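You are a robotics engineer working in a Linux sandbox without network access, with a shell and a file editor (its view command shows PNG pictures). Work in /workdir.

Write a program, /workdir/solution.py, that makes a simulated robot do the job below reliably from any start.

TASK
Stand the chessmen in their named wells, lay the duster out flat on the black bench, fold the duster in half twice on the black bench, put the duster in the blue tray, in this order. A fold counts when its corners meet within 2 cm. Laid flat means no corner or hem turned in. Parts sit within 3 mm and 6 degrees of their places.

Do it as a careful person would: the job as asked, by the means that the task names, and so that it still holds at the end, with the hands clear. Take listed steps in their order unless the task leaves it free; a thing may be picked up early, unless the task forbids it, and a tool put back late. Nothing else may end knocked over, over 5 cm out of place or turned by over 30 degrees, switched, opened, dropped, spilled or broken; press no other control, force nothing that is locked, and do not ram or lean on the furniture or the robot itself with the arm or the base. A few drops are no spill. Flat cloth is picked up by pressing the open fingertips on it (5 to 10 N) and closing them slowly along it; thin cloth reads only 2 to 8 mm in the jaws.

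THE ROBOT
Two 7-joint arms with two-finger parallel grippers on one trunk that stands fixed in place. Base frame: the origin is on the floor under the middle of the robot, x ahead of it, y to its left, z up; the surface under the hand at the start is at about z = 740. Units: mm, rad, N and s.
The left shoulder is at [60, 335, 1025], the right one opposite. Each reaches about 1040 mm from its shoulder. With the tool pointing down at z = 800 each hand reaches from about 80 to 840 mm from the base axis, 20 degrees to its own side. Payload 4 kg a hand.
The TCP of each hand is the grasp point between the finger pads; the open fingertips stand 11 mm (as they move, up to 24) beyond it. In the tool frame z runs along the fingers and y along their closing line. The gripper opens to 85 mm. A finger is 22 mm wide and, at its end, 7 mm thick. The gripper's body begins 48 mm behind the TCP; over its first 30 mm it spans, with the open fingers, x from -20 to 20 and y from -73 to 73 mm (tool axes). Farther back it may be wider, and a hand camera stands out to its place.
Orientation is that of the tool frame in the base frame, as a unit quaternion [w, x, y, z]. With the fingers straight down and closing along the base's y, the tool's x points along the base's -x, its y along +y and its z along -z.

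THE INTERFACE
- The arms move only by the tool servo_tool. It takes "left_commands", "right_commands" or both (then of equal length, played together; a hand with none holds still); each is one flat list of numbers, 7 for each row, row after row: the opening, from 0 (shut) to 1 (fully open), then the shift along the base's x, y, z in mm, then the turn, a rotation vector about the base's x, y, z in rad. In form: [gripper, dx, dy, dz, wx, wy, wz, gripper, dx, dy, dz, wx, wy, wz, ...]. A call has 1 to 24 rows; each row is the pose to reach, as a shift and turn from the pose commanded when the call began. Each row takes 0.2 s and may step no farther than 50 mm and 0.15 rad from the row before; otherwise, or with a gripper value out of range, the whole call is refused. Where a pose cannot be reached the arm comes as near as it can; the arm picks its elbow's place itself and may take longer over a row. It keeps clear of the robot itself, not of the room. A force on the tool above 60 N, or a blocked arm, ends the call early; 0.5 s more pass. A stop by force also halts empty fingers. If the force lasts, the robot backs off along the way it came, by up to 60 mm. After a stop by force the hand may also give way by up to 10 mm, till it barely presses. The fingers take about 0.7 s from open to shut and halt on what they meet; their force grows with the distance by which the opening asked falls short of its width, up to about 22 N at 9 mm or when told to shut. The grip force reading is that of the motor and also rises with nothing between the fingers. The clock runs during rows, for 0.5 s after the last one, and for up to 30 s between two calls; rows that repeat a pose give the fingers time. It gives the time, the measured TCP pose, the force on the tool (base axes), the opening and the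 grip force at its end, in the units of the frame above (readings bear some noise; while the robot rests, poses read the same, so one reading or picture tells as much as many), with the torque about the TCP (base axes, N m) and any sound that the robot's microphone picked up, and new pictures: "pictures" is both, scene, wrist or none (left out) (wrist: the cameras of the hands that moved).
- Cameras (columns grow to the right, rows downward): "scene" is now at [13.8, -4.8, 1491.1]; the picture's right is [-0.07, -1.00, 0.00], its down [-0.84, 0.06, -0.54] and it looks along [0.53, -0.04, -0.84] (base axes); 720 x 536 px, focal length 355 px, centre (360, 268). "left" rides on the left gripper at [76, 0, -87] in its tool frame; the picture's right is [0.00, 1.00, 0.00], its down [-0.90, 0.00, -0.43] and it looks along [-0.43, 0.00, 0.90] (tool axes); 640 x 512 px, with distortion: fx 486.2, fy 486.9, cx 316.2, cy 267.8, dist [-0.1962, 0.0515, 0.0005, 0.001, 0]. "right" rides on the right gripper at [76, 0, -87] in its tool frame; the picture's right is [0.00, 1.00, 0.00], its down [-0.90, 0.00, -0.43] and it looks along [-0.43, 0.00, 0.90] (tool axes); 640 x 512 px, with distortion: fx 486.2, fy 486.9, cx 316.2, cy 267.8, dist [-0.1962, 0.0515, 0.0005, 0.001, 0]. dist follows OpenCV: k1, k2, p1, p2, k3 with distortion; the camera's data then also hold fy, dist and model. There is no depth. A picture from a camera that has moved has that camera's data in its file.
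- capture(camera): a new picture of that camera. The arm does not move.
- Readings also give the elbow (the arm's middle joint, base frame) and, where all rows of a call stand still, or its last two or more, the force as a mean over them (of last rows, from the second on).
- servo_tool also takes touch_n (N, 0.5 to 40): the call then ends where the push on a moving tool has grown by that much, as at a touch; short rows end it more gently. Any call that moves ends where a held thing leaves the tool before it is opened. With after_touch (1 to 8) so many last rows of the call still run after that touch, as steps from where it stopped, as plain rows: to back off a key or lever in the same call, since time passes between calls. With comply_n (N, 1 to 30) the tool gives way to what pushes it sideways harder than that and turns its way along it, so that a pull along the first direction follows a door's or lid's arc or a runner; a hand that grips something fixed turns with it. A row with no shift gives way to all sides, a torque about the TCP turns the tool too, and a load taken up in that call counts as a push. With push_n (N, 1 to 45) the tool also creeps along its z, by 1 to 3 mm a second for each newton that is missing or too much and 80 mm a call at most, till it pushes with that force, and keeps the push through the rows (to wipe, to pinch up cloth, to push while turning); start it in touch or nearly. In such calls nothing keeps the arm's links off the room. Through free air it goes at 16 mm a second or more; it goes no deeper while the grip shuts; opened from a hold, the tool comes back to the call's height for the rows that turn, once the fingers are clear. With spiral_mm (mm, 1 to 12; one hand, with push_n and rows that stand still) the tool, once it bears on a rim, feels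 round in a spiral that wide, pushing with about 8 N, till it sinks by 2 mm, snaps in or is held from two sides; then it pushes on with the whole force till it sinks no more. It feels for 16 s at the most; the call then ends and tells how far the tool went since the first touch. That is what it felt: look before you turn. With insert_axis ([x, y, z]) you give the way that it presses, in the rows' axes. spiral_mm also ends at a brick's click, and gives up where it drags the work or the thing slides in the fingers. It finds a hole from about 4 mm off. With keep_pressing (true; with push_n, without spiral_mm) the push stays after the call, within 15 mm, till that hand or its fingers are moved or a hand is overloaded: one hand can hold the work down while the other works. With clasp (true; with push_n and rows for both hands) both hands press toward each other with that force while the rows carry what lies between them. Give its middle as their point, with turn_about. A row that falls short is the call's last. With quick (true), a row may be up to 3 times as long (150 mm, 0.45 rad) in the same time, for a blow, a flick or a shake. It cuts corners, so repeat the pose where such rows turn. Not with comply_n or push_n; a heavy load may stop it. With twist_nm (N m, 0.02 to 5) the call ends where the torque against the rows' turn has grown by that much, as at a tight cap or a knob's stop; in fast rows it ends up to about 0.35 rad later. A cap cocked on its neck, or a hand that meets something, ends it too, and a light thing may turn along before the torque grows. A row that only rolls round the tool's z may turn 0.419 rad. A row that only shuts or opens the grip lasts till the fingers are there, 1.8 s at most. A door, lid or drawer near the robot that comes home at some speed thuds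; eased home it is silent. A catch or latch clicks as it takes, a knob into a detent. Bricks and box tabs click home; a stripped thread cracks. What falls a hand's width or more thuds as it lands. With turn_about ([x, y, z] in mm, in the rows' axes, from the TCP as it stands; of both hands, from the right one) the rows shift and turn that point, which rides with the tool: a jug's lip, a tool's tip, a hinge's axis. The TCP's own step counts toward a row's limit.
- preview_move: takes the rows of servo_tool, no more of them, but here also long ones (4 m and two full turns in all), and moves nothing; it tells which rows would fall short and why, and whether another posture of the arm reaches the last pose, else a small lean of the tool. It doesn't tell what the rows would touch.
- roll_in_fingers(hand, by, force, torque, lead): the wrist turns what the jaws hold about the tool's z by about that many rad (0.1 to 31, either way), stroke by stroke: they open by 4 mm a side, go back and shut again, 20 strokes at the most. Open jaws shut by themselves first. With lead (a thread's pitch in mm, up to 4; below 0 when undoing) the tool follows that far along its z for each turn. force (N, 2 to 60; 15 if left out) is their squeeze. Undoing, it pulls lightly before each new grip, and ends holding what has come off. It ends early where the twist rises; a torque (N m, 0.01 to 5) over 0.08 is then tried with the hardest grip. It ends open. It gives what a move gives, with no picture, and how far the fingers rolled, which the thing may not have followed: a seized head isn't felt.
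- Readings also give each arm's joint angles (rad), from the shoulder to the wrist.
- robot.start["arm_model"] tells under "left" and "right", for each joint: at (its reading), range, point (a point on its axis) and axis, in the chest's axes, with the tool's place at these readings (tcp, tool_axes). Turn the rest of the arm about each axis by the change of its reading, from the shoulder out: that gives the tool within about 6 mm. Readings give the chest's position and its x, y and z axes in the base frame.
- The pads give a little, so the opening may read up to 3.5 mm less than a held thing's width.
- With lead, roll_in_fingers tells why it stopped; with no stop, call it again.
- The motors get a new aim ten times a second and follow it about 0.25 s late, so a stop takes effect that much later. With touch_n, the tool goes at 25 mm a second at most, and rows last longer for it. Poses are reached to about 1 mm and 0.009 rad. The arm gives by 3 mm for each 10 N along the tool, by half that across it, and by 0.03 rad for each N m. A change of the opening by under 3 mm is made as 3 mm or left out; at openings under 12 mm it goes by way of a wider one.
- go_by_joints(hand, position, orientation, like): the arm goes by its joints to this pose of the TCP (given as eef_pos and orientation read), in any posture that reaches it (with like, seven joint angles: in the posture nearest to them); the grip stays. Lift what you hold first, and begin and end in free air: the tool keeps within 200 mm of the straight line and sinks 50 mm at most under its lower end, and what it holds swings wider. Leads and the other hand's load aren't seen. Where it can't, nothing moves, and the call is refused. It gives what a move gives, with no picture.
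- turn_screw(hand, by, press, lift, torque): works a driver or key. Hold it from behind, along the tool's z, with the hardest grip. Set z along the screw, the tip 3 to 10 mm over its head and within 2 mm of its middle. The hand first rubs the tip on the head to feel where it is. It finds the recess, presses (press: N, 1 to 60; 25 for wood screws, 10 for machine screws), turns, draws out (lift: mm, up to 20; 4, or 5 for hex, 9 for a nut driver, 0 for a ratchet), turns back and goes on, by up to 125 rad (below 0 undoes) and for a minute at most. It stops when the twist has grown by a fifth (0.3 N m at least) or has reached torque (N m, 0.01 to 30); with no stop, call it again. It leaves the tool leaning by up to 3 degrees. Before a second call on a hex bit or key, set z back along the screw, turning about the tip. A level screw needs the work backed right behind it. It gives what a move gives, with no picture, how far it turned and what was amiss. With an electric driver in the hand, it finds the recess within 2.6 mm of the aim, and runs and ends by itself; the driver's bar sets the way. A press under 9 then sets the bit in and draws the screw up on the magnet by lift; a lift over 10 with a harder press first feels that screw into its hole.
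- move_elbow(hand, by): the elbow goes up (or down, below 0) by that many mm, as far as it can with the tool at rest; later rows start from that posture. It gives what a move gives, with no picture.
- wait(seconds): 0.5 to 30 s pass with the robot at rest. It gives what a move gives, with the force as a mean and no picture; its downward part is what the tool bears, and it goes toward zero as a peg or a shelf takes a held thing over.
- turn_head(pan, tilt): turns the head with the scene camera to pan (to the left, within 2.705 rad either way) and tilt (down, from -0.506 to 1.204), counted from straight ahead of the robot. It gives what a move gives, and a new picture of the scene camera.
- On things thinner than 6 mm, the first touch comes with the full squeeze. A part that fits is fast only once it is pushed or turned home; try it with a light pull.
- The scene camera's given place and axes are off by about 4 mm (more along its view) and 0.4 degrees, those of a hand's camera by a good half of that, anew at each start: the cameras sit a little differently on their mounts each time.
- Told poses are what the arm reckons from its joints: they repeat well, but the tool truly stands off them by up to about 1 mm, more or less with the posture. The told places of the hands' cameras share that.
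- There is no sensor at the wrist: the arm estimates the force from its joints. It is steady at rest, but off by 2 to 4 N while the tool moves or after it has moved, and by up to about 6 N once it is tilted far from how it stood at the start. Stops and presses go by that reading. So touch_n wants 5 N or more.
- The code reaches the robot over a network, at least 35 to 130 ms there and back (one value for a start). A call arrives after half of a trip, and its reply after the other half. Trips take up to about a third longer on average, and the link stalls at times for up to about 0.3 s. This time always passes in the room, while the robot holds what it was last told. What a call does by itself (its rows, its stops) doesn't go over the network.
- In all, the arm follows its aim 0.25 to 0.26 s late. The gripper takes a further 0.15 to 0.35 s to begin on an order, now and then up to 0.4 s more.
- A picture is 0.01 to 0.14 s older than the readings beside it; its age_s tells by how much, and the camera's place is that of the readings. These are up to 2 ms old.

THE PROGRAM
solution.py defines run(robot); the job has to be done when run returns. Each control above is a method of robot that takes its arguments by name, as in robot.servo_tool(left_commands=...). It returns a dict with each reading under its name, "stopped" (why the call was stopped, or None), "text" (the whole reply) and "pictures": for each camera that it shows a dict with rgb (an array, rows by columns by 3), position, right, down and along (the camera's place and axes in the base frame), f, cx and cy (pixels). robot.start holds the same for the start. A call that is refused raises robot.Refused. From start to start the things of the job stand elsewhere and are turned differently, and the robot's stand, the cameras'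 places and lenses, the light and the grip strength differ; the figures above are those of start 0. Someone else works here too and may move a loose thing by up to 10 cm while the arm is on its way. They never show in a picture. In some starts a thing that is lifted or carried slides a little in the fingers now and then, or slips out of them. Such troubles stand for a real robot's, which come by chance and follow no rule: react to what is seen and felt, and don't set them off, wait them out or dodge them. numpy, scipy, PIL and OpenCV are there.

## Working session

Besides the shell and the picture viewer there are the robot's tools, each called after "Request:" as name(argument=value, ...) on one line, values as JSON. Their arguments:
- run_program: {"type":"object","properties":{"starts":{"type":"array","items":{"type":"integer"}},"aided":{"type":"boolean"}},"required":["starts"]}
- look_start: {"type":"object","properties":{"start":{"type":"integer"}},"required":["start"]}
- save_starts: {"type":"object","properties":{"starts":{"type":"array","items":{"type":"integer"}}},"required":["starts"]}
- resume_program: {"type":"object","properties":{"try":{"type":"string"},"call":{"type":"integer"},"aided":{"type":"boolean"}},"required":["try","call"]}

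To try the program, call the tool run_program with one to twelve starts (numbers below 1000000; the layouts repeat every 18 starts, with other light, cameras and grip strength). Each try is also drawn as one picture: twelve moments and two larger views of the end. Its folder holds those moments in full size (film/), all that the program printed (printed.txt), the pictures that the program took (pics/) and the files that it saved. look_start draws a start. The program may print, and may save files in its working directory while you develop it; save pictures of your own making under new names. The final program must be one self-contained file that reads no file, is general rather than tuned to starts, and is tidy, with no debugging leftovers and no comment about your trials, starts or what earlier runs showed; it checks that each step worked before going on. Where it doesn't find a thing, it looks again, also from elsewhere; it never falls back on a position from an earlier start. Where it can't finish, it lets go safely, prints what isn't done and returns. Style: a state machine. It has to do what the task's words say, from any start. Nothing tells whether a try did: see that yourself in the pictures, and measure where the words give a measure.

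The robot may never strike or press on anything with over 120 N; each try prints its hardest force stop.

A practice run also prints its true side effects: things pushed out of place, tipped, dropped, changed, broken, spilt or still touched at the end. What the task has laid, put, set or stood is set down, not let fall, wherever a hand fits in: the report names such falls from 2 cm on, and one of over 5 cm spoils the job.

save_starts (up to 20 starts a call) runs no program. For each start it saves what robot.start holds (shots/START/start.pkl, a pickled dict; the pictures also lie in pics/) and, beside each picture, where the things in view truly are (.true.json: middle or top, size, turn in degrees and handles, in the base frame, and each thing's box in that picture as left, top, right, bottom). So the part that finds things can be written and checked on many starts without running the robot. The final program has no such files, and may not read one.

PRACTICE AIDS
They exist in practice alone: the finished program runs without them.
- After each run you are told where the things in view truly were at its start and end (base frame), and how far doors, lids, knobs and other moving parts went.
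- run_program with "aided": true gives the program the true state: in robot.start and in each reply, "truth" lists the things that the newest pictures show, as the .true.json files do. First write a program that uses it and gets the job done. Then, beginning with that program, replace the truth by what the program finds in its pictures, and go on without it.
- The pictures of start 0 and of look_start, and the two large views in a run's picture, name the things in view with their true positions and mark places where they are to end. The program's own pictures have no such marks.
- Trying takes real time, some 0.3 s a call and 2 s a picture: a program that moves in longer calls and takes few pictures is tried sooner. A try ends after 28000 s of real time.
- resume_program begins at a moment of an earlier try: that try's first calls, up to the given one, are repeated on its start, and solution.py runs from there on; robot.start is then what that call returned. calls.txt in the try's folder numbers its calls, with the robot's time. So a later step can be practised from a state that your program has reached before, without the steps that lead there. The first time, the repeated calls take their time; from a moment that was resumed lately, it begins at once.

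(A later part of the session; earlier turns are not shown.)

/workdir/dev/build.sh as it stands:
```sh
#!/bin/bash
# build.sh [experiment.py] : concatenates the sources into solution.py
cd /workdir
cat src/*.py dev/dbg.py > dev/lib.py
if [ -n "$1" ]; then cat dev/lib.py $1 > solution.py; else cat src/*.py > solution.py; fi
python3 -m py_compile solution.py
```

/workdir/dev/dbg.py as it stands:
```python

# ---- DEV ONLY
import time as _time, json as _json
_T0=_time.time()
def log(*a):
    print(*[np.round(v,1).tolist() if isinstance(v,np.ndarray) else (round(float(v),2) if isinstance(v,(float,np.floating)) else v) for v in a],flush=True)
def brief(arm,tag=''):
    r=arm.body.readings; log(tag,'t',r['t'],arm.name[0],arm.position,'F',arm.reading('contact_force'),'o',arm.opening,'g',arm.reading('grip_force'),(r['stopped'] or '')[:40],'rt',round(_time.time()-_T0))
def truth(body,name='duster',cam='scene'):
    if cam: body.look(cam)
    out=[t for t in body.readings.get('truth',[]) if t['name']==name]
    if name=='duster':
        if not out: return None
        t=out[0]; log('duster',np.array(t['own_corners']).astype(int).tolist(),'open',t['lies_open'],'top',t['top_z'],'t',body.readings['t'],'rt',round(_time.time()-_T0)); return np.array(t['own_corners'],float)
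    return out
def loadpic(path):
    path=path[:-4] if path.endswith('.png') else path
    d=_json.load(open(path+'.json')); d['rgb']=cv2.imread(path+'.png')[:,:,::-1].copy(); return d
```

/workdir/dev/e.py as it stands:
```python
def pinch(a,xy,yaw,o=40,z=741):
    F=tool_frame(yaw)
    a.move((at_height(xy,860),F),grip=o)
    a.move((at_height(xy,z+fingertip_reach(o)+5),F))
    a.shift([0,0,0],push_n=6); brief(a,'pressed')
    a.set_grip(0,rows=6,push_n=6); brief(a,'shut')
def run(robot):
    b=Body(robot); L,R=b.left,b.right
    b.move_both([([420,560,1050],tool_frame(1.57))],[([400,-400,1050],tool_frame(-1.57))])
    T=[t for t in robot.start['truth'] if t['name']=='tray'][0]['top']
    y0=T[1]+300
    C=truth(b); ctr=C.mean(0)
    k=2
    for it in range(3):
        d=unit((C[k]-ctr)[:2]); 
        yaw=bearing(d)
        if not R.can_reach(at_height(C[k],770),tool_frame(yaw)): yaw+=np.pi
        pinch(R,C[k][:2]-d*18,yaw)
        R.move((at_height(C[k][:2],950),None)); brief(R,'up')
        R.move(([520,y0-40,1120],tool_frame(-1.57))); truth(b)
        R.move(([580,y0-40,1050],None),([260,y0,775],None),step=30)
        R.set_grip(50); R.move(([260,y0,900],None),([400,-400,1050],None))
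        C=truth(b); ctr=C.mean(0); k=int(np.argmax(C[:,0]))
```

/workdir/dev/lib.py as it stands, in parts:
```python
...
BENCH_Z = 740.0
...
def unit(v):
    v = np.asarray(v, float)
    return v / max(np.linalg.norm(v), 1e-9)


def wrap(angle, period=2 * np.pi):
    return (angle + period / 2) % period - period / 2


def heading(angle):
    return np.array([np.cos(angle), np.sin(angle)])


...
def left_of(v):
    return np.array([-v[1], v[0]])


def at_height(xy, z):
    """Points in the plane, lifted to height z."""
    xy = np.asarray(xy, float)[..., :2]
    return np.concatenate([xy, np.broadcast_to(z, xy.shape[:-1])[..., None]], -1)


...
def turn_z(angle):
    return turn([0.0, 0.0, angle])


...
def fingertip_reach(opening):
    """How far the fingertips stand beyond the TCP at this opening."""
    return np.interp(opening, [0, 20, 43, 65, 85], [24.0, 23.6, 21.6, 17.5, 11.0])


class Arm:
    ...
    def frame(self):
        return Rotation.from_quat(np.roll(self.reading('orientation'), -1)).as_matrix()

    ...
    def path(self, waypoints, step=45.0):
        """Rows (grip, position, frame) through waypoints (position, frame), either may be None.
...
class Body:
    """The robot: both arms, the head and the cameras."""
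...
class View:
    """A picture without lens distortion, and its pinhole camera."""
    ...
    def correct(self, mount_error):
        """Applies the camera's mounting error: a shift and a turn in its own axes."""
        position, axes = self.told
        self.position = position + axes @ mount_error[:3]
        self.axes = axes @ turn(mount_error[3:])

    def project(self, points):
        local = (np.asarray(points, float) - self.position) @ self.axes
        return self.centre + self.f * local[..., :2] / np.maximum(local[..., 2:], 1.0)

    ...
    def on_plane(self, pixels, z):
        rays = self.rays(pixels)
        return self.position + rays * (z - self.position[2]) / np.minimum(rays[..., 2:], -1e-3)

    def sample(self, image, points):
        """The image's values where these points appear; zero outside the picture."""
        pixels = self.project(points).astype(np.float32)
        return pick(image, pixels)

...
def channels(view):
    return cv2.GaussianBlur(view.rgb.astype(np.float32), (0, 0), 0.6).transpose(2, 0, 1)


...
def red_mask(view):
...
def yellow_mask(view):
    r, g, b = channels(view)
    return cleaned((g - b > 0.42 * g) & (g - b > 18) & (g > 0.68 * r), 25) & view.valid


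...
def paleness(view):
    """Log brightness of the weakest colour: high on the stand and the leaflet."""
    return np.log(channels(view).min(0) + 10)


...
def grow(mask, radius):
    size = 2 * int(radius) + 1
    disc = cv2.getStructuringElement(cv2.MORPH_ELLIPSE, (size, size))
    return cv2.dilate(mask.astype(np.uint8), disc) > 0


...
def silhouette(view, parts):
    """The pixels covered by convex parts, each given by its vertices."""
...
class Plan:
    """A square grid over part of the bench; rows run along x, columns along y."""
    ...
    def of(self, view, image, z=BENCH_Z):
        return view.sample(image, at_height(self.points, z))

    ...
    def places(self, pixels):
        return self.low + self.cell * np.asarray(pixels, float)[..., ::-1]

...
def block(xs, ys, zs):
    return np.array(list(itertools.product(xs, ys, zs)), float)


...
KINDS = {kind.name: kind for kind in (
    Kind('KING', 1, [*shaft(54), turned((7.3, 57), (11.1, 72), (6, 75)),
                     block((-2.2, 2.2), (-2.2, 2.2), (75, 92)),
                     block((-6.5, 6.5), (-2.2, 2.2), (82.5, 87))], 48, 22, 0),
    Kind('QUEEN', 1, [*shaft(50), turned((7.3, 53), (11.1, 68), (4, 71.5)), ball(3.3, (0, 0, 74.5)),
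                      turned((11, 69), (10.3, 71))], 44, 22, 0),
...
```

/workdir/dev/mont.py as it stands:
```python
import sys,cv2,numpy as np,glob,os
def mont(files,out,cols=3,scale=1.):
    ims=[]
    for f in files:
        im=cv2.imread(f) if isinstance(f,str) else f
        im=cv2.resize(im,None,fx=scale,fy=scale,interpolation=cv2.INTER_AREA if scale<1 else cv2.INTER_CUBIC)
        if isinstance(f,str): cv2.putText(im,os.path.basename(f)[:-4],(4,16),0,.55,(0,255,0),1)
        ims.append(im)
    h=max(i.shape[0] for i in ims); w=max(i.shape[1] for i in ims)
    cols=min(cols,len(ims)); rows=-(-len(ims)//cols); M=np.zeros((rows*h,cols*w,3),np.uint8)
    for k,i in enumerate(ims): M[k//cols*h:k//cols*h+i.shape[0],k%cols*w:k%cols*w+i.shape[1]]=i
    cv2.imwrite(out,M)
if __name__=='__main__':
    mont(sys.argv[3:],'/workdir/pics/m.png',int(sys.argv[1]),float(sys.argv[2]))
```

View /workdir/pics/m.png

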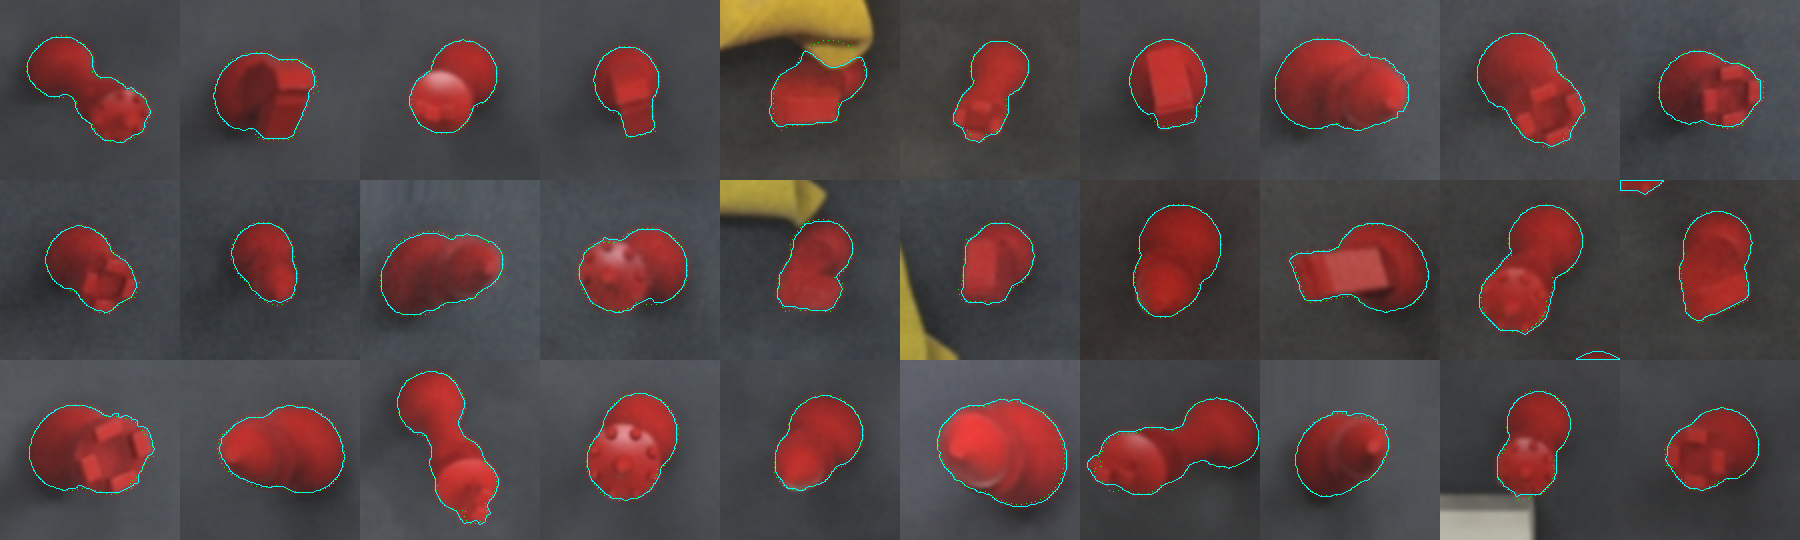

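```bash
cd /workdir && cat > src/f_stand.py <<'E'

# ---------------------------------------------------------------- the stand

STAND_HALF = np.array([105.0, 60.0])
STAND_TOP = BENCH_Z + 24.0
WELLS = np.array([(x, y) for y in (36.0, -20.0) for x in (-75.0, -25.0, 25.0, 75.0)])
WELL_RADIUS = 14.5
WELL_FLOOR = STAND_TOP - 12.0
LABEL_BELOW_WELL = 22.7


class Stand:
    def __init__(self, x, y, yaw):
        self.pose = np.array([x, y, yaw], float)
        self.centre, self.yaw = self.pose[:2], yaw
        self.axes = turn_z(yaw)[:2, :2]
        self.support = 0.0

    def place(self, points, z=STAND_TOP):
        return at_height(self.centre + np.asarray(points, float) @ self.axes.T, z)

    def local(self, points):
        return (np.asarray(points, float)[..., :2] - self.centre) @ self.axes

    def distance(self, points):
        return np.linalg.norm(np.maximum(np.abs(self.local(points)) - STAND_HALF, 0), axis=-1)

    @property
    def solid(self):
        corners = STAND_HALF * [(1, 1), (1, -1), (-1, -1), (-1, 1)]
        return np.concatenate([self.place(corners), self.place(corners, BENCH_Z)])


def search_stand(view, hidden, low, high):
    """The best match of a pale plate with wells on the dark bench, and its strength."""
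    plan = Plan(np.subtract(low, 130), np.add(high, 130), 3.0)
    pale = paleness(view)
    known = view.valid & ~hidden & ~grow(yellow_mask(view) | red_mask(view), 1)
    dark = np.percentile(pale[known], 35)
    picture = plan.of(view, np.where(known, np.clip(pale - dark - 0.35, -0.35, 0.6), 0), STAND_TOP)
    grid = Plan((-129, -129), (130, 130), 3.0).points
    best = (-np.inf, None)
    for yaw in np.radians(np.arange(0, 180, 4)):
        gap = Stand(0, 0, yaw).distance(grid)
        inside, ring = gap == 0, (gap > 3) & (gap < 24)
        template = (inside / inside.sum() - ring / ring.sum()).astype(np.float32)
        _, score, _, corner = cv2.minMaxLoc(cv2.matchTemplate(picture, template, cv2.TM_CCORR))
        if score > best[0]:
            best = (score, Stand(*(plan.places(corner) + 129), yaw))
    return best[1], best[0]


def stand_edge_model():
    """Points on the rims and the outline of the stand's top, with normals toward the dark side."""
    ring = heading(np.arange(24) * np.pi / 12).T
    points = [well + WELL_RADIUS * ring for well in WELLS]
    normals = [-ring] * len(WELLS)
    for normal in heading(np.arange(4) * np.pi / 2).T.round():
        half = abs(STAND_HALF @ left_of(normal)) - 5
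        along = np.arange(-half, half + 1, 5.0)[:, None] * left_of(normal)
        points.append(normal * STAND_HALF + along)
        normals.append(np.tile(normal, (len(along), 1)))
    return np.concatenate(points), np.concatenate(normals)


EDGE_POINTS, EDGE_NORMALS = stand_edge_model()
IS_RIM = np.arange(len(EDGE_POINTS)) < 24 * len(WELLS)


class StandView:
    """Finds the edges of the stand's top in one view."""

    def __init__(self, view, hidden):
        self.view, self.grey = view, channels(view).mean(0)
        self.clear = ~grow(~view.valid | hidden | red_mask(view) | yellow_mask(view), 3)
        self.pixels, self.which = np.zeros((0, 2)), np.zeros(0, int)

    def find_edges(self, stand, reach):
        offsets = np.arange(-reach - 1.5, reach + 1.51, 0.25)
        lines = stand.place(EDGE_POINTS[:, None] + offsets[:, None] * EDGE_NORMALS[:, None])
        profiles = self.view.sample(self.grey, lines)
        fall = -ndimage.gaussian_filter1d(profiles, 1.6, axis=1, order=1)[:, 5:-5] * 4
        rows, peak = np.arange(len(fall)), np.clip(fall.argmax(1), 1, fall.shape[1] - 2)
        before, top, after = (fall[rows, peak + k] for k in (-1, 0, 1))
        offset = offsets[5 + peak] + 0.125 * (before - after) / np.minimum(before + after - 2 * top, -1e-6)
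        eye = np.sum((stand.local(self.view.position) - EDGE_POINTS) * EDGE_NORMALS, 1)
        side_shows = ~IS_RIM & (eye > 0)
        usable = ~side_shows & (self.view.sample(self.clear, lines).min(1) > 0.99)
        good = usable & (top > 0.03 * profiles[:, :4].mean(1) + 1) & (top >= np.maximum(before, after))
        self.which = np.flatnonzero(good)
        found = EDGE_POINTS[good] + offset[good, None] * EDGE_NORMALS[good]
        self.pixels = self.view.project(stand.place(found))
        return usable.sum()

    def gaps(self, stand, height=STAND_TOP):
        found = stand.local(self.view.on_plane(self.pixels, height))
        return np.sum((found - EDGE_POINTS[self.which]) * EDGE_NORMALS[self.which], 1)

    def fit(self, stand, reaches=(7, 4, 2, 1.5), free_height=0.01):
        """Refines a stand's pose; its `support` is the share of its visible edges that fit."""
        for reach in reaches:
            usable = self.find_edges(stand, reach)
            if len(self.which) < 30:
                return Stand(*stand.pose)
            fit = least_squares(
                lambda p: np.append(self.gaps(Stand(*p[:3]), STAND_TOP + p[3]), 0.3 * p[3] / free_height),
                [*stand.pose, 0], loss='cauchy', f_scale=reach / 4, x_scale=[1, 1, 0.01, free_height])
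            stand = Stand(*fit.x[:3])
        stand.support = np.sum(np.abs(fit.fun[:-1]) < 0.7) / max(usable, 70)
        return stand

    def locate(self, guess, free_height=0.01):
        """Tries the guess both ways round, since only the wells tell them apart."""
        fits = [self.fit(Stand(*guess.centre, guess.yaw + half), free_height=free_height)
                for half in (0, np.pi)]
        return self.fit(max(fits, key=lambda s: s.support), (3, 1.5), free_height)


def calibrate_on_stand(stand_views, stand):
    """The hand camera's mounting error and the stand's pose that agree with all the views."""
    spread = np.array([2.5] * 3 + [0.005] * 3)

    def gaps(p):
        for seen in stand_views:
            seen.view.correct(p[3:])
        return np.concatenate([seen.gaps(Stand(*p[:3])) for seen in stand_views] + [2 * p[3:] / spread])

    fit = least_squares(gaps, [*stand.pose, *np.zeros(6)], loss='soft_l1', f_scale=0.7,
                        x_scale=[1, 1, 0.01, *spread])
    return fit.x[3:], Stand(*fit.x[:3]), np.median(np.abs(gaps(fit.x)))


def word_picture(ink):
    """The inked part of a picture, brought to a standard size and contrast."""
    solid = ink > 0.45 * ink.max()
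    rows = np.flatnonzero(solid.sum(1) >= 0.25 * solid.sum(1).max())
    columns = np.flatnonzero(solid[rows].any(0))
    word = cv2.resize(ink[rows[0]:rows[-1] + 1, columns[0]:columns[-1] + 1], (72, 14),
                      interpolation=cv2.INTER_AREA)
    word = cv2.GaussianBlur(word, (0, 0), 1.3)
    return unit((word - word.mean()).ravel())


def printed_word(word):
    ink = np.zeros((80, 400), np.uint8)
    cv2.putText(ink, word, (10, 62), cv2.FONT_HERSHEY_SIMPLEX, 2, 255, 6)
    return word_picture(ink.astype(np.float32))


def read_labels(stand_views, stand):
    """The name under each well, and the weakest match among them."""
    names = [kind.name for kind in KINDS.values() for _ in range(kind.count)]
    words = np.array([printed_word(name) for name in names])
    strip = np.stack(np.meshgrid(np.arange(-22, 22, 0.25), np.arange(5.5, -5.5, -0.25)), -1)
    matches = np.zeros((len(WELLS), len(names)))
    for row, well in zip(matches, WELLS):
        points = stand.place(strip + well - [0, LABEL_BELOW_WELL])
        readings = []
        for seen in stand_views:
            if seen.view.sample(seen.clear, points).min() > 0.99:
                grey = seen.view.sample(seen.grey, points)
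                readings.append(words @ word_picture(np.maximum(np.percentile(grey, 75) - grey, 1e-3)))
        if readings:
            row[:] = np.mean(readings, 0)
    wells, chosen = linear_sum_assignment(-matches)
    return [names[k] for k in chosen], matches[wells, chosen].min()

E
cat > src/g_hand.py <<'E'

# ---------------------------------------------------------------- the hand's shape

def finger_boxes(opening):
    """Boxes (low and high corner, tool frame) around the pads, fingers and their links."""
    tip, pad = fingertip_reach(opening), opening / 2
    one_side = [((-11, pad, tip - 38), (11, pad + 7.5, tip)),
                ((-8, pad, tip - 38), (8, pad + 13, tip - 5)),
                ((-18, max(pad - 6, 0), tip - 52), (18, pad + 30, tip - 37)),
                ((-20, max(pad - 20, 0), tip - 68), (20, min(pad + 42, 73), tip - 52)),
                ((-20, 0, -100), (20, 63 + 0.12 * opening, tip - 68))]
    other_side = [((a[0], -b[1], a[2]), (b[0], -a[1], b[2])) for a, b in one_side]
    return np.array(one_side + other_side, float)


WRIST_BOXES = np.array([((-38, -38, -150), (38, 38, -85)), ((-52, -20, -128), (0, 20, -80)),
                        ((30, -24, -128), (100, 24, -76)), ((0, -48, -195), (90, 48, -125)),
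                        ((-48, -48, -360), (48, 48, -150))], float)


def hand_boxes(opening):
    return np.concatenate([finger_boxes(opening), WRIST_BOXES])


def hand_clearance(position, frame, opening, points):
    """The least distance from the hand to any of the points."""
    local = (points - position) @ frame
    local = local[(np.abs(local[:, :2]).max(1) < 140) & (local[:, 2] < 65)]
    if len(local) == 0:
        return 40.0
    boxes = hand_boxes(opening)
    outside = np.maximum(np.maximum(boxes[:, 0] - local[:, None], local[:, None] - boxes[:, 1]), 0)
    return min(float(np.sqrt((outside ** 2).sum(2).min())), 40.0)


def hand_corners(position, frame, boxes):
    return [position + block(*box.T) @ frame.T for box in boxes]


def fingers_in(view, arm):
    """The pixels of a hand's own camera that its fingers cover."""
    parts = hand_corners(arm.position, arm.frame, finger_boxes(max(arm.opening, 0))[[0, 1, 2, 5, 6, 7]])
    return grow(silhouette(view, parts), 8)

E
cat > dev/t_stand.py <<'E'
import sys,glob,json,time,pickle; sys.path.insert(0,'/workdir/dev')
from lib import *
from mont import mont
class Rb: pass
ims=[]
for s in range(18):
    r=Rb(); r.start=pickle.load(open(f'/workdir/shots/{s}/start.pkl','rb')); b=Body(r)
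    t=[t for t in json.load(open(f'/workdir/shots/{s}/pics/000_scene.true.json'))['things'] if 'stand' in t['name']][0]
    v=View(r.start['pictures']['scene']); t0=time.time()
    st,sc=search_stand(v,~v.valid,(250,-300),(850,650))
    e=lambda st,p=np.pi:(np.round(st.centre-t['centre'][:2],1).tolist(),round(np.degrees(wrap(st.yaw-np.radians(t['yaw']),p)),1))
    v=View(r.start['pictures']['left']); hid=fingers_in(v,b.left)
    st2,sc2=search_stand(v,hid,st.centre-100,st.centre+100)
    sv=StandView(v,hid); st3=sv.locate(st2,3); nm,q=read_labels([sv],st3)
    print(s,e(st),round(sc,2),'|',e(st2),round(sc2,2),'|',e(st3,2*np.pi),round(st3.support,2),''.join(n[:2] for n in nm),round(q,2),round(time.time()-t0,1))
    im=v.rgb[:,:,::-1].copy(); im[hid]//=2; im[hid,0]+=60
    for p in sv.pixels: cv2.circle(im,tuple(p.astype(int).tolist()),1,(0,0,255),-1)
    ims.append(im)
mont([ims[k] for k in (0,3,13)],'/workdir/pics/m.png',3,.7)
E
dev/build.sh dev/e.py; python3 dev/t_stand.py
```

```text
0 ([4.0, 4.0], np.float64(1.0)) 0.68 | ([-4.0, 2.0], np.float64(-3.0)) 0.7 | ([0.9, -1.1], np.float64(-0.5)) 0.53 BIQUKIBIROKNKNRO 0.25 0.6
1 ([7.0, 3.0], np.float64(1.0)) 0.7 | ([-1.0, -2.0], np.float64(1.0)) 0.7 | ([0.2, -1.3], np.float64(-0.5)) 1.0 BIQUKIBIROKNKNRO 0.37 0.4
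2 ([1.0, 8.0], np.float64(1.0)) 0.7 | ([-4.0, 3.0], np.float64(1.0)) 0.63 | ([-3.0, 1.7], np.float64(0.6)) 0.33 BIQUKIBIROKNKNRO 0.68 0.6
3 ([2.0, 3.0], np.float64(0.0)) 0.69 | ([0.0, 1.0], np.float64(0.0)) 0.7 | ([-0.5, -0.1], np.float64(-0.1)) 1.0 BIQUKIBIROKNKNRO 0.0 0.6
4 ([8.0, 4.0], np.float64(1.0)) 0.72 | ([0.0, 2.0], np.float64(1.0)) 0.78 | ([0.5, 0.2], np.float64(-0.4)) 0.95 BIQUKIBIROKNKNRO 0.52 0.6
5 ([-1.0, 2.0], np.float64(1.0)) 0.72 | ([-3.0, -3.0], np.float64(1.0)) 0.84 | ([0.5, -0.7], np.float64(-0.3)) 0.43 BIQUKIBIROKNKNRO 0.12 0.6
6 ([1.0, 1.0], np.float64(1.0)) 0.62 | ([-4.0, 8.0], np.float64(1.0)) 0.4 | ([-1.6, -0.8], np.float64(0.0)) 1.0 KIQUBIBIKNROKNRO 0.0 0.6
7 ([3.0, 1.0], np.float64(0.0)) 0.72 | ([1.0, -4.0], np.float64(0.0)) 0.68 | ([2.8, -2.1], np.float64(0.5)) 1.0 BIQUKIBIROKNKNRO 0.0 0.6
8 ([10.0, 2.0], np.float64(-3.0)) 0.62 | ([-4.0, -3.0], np.float64(1.0)) 0.7 | ([0.5, -3.7], np.float64(0.0)) 1.0 BIQUKIBIROKNKNRO 0.0 0.6
9 ([-15.0, 5.0], np.float64(2.0)) 0.68 | ([-2.0, 0.0], np.float64(2.0)) 0.78 | ([-1.5, 0.8], np.float64(0.5)) 0.44 BIQUKIBIROKNKNRO 0.54 0.7
10 ([-9.0, -1.0], np.float64(0.0)) 0.7 | ([-2.0, 3.0], np.float64(0.0)) 0.75 | ([-0.2, 2.1], np.float64(-0.3)) 0.98 BIQUKIBIROKNKNRO 0.13 0.7
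11 ([7.0, 9.0], np.float64(1.0)) 0.7 | ([-7.0, 4.0], np.float64(1.0)) 0.7 | ([0.2, 1.3], np.float64(0.3)) 1.0 BIQUKIBIROKNKNRO 0.0 0.6
12 ([-3.0, -5.0], np.float64(-3.0)) 0.71 | ([-8.0, 2.0], np.float64(1.0)) 0.75 | ([-2.4, 0.6], np.float64(-0.5)) 0.4 BIQUKIBIROKNKNRO 0.59 0.6
13 ([166.0, -262.0], np.float64(31.0)) 0.62 | ([65.0, -363.0], np.float64(-57.0)) 0.0 | ([65.0, -363.0], np.float64(-57.0)) 0.0 KIQUBIBIKNKNRORO 0.0 0.5
14 ([-12.0, 5.0], np.float64(-1.0)) 0.71 | ([4.0, -3.0], np.float64(-1.0)) 0.65 | ([2.9, -2.5], np.float64(0.5)) 0.73 BIQUKIBIROKNKNRO 0.32 0.7
15 ([-4.0, 4.0], np.float64(-1.0)) 0.67 | ([-6.0, 8.0], np.float64(-1.0)) 0.57 | ([-2.9, 0.1], np.float64(-0.1)) 0.59 BIQUKIBIROKNKNRO 0.0 0.6
16 ([1.0, 3.0], np.float64(0.0)) 0.7 | ([-7.0, 1.0], np.float64(0.0)) 0.72 | ([-4.9, 2.3], np.float64(-0.3)) 0.9 BIQUKIBIROKNKNRO 0.0 0.6
17 ([-3.0, 8.0], np.float64(0.0)) 0.73 | ([-5.0, -3.0], np.float64(0.0)) 0.71 | ([-1.8, -2.3], np.float64(0.6)) 1.0 BIQUKIBIROKNKNRO 0.45 0.5
```

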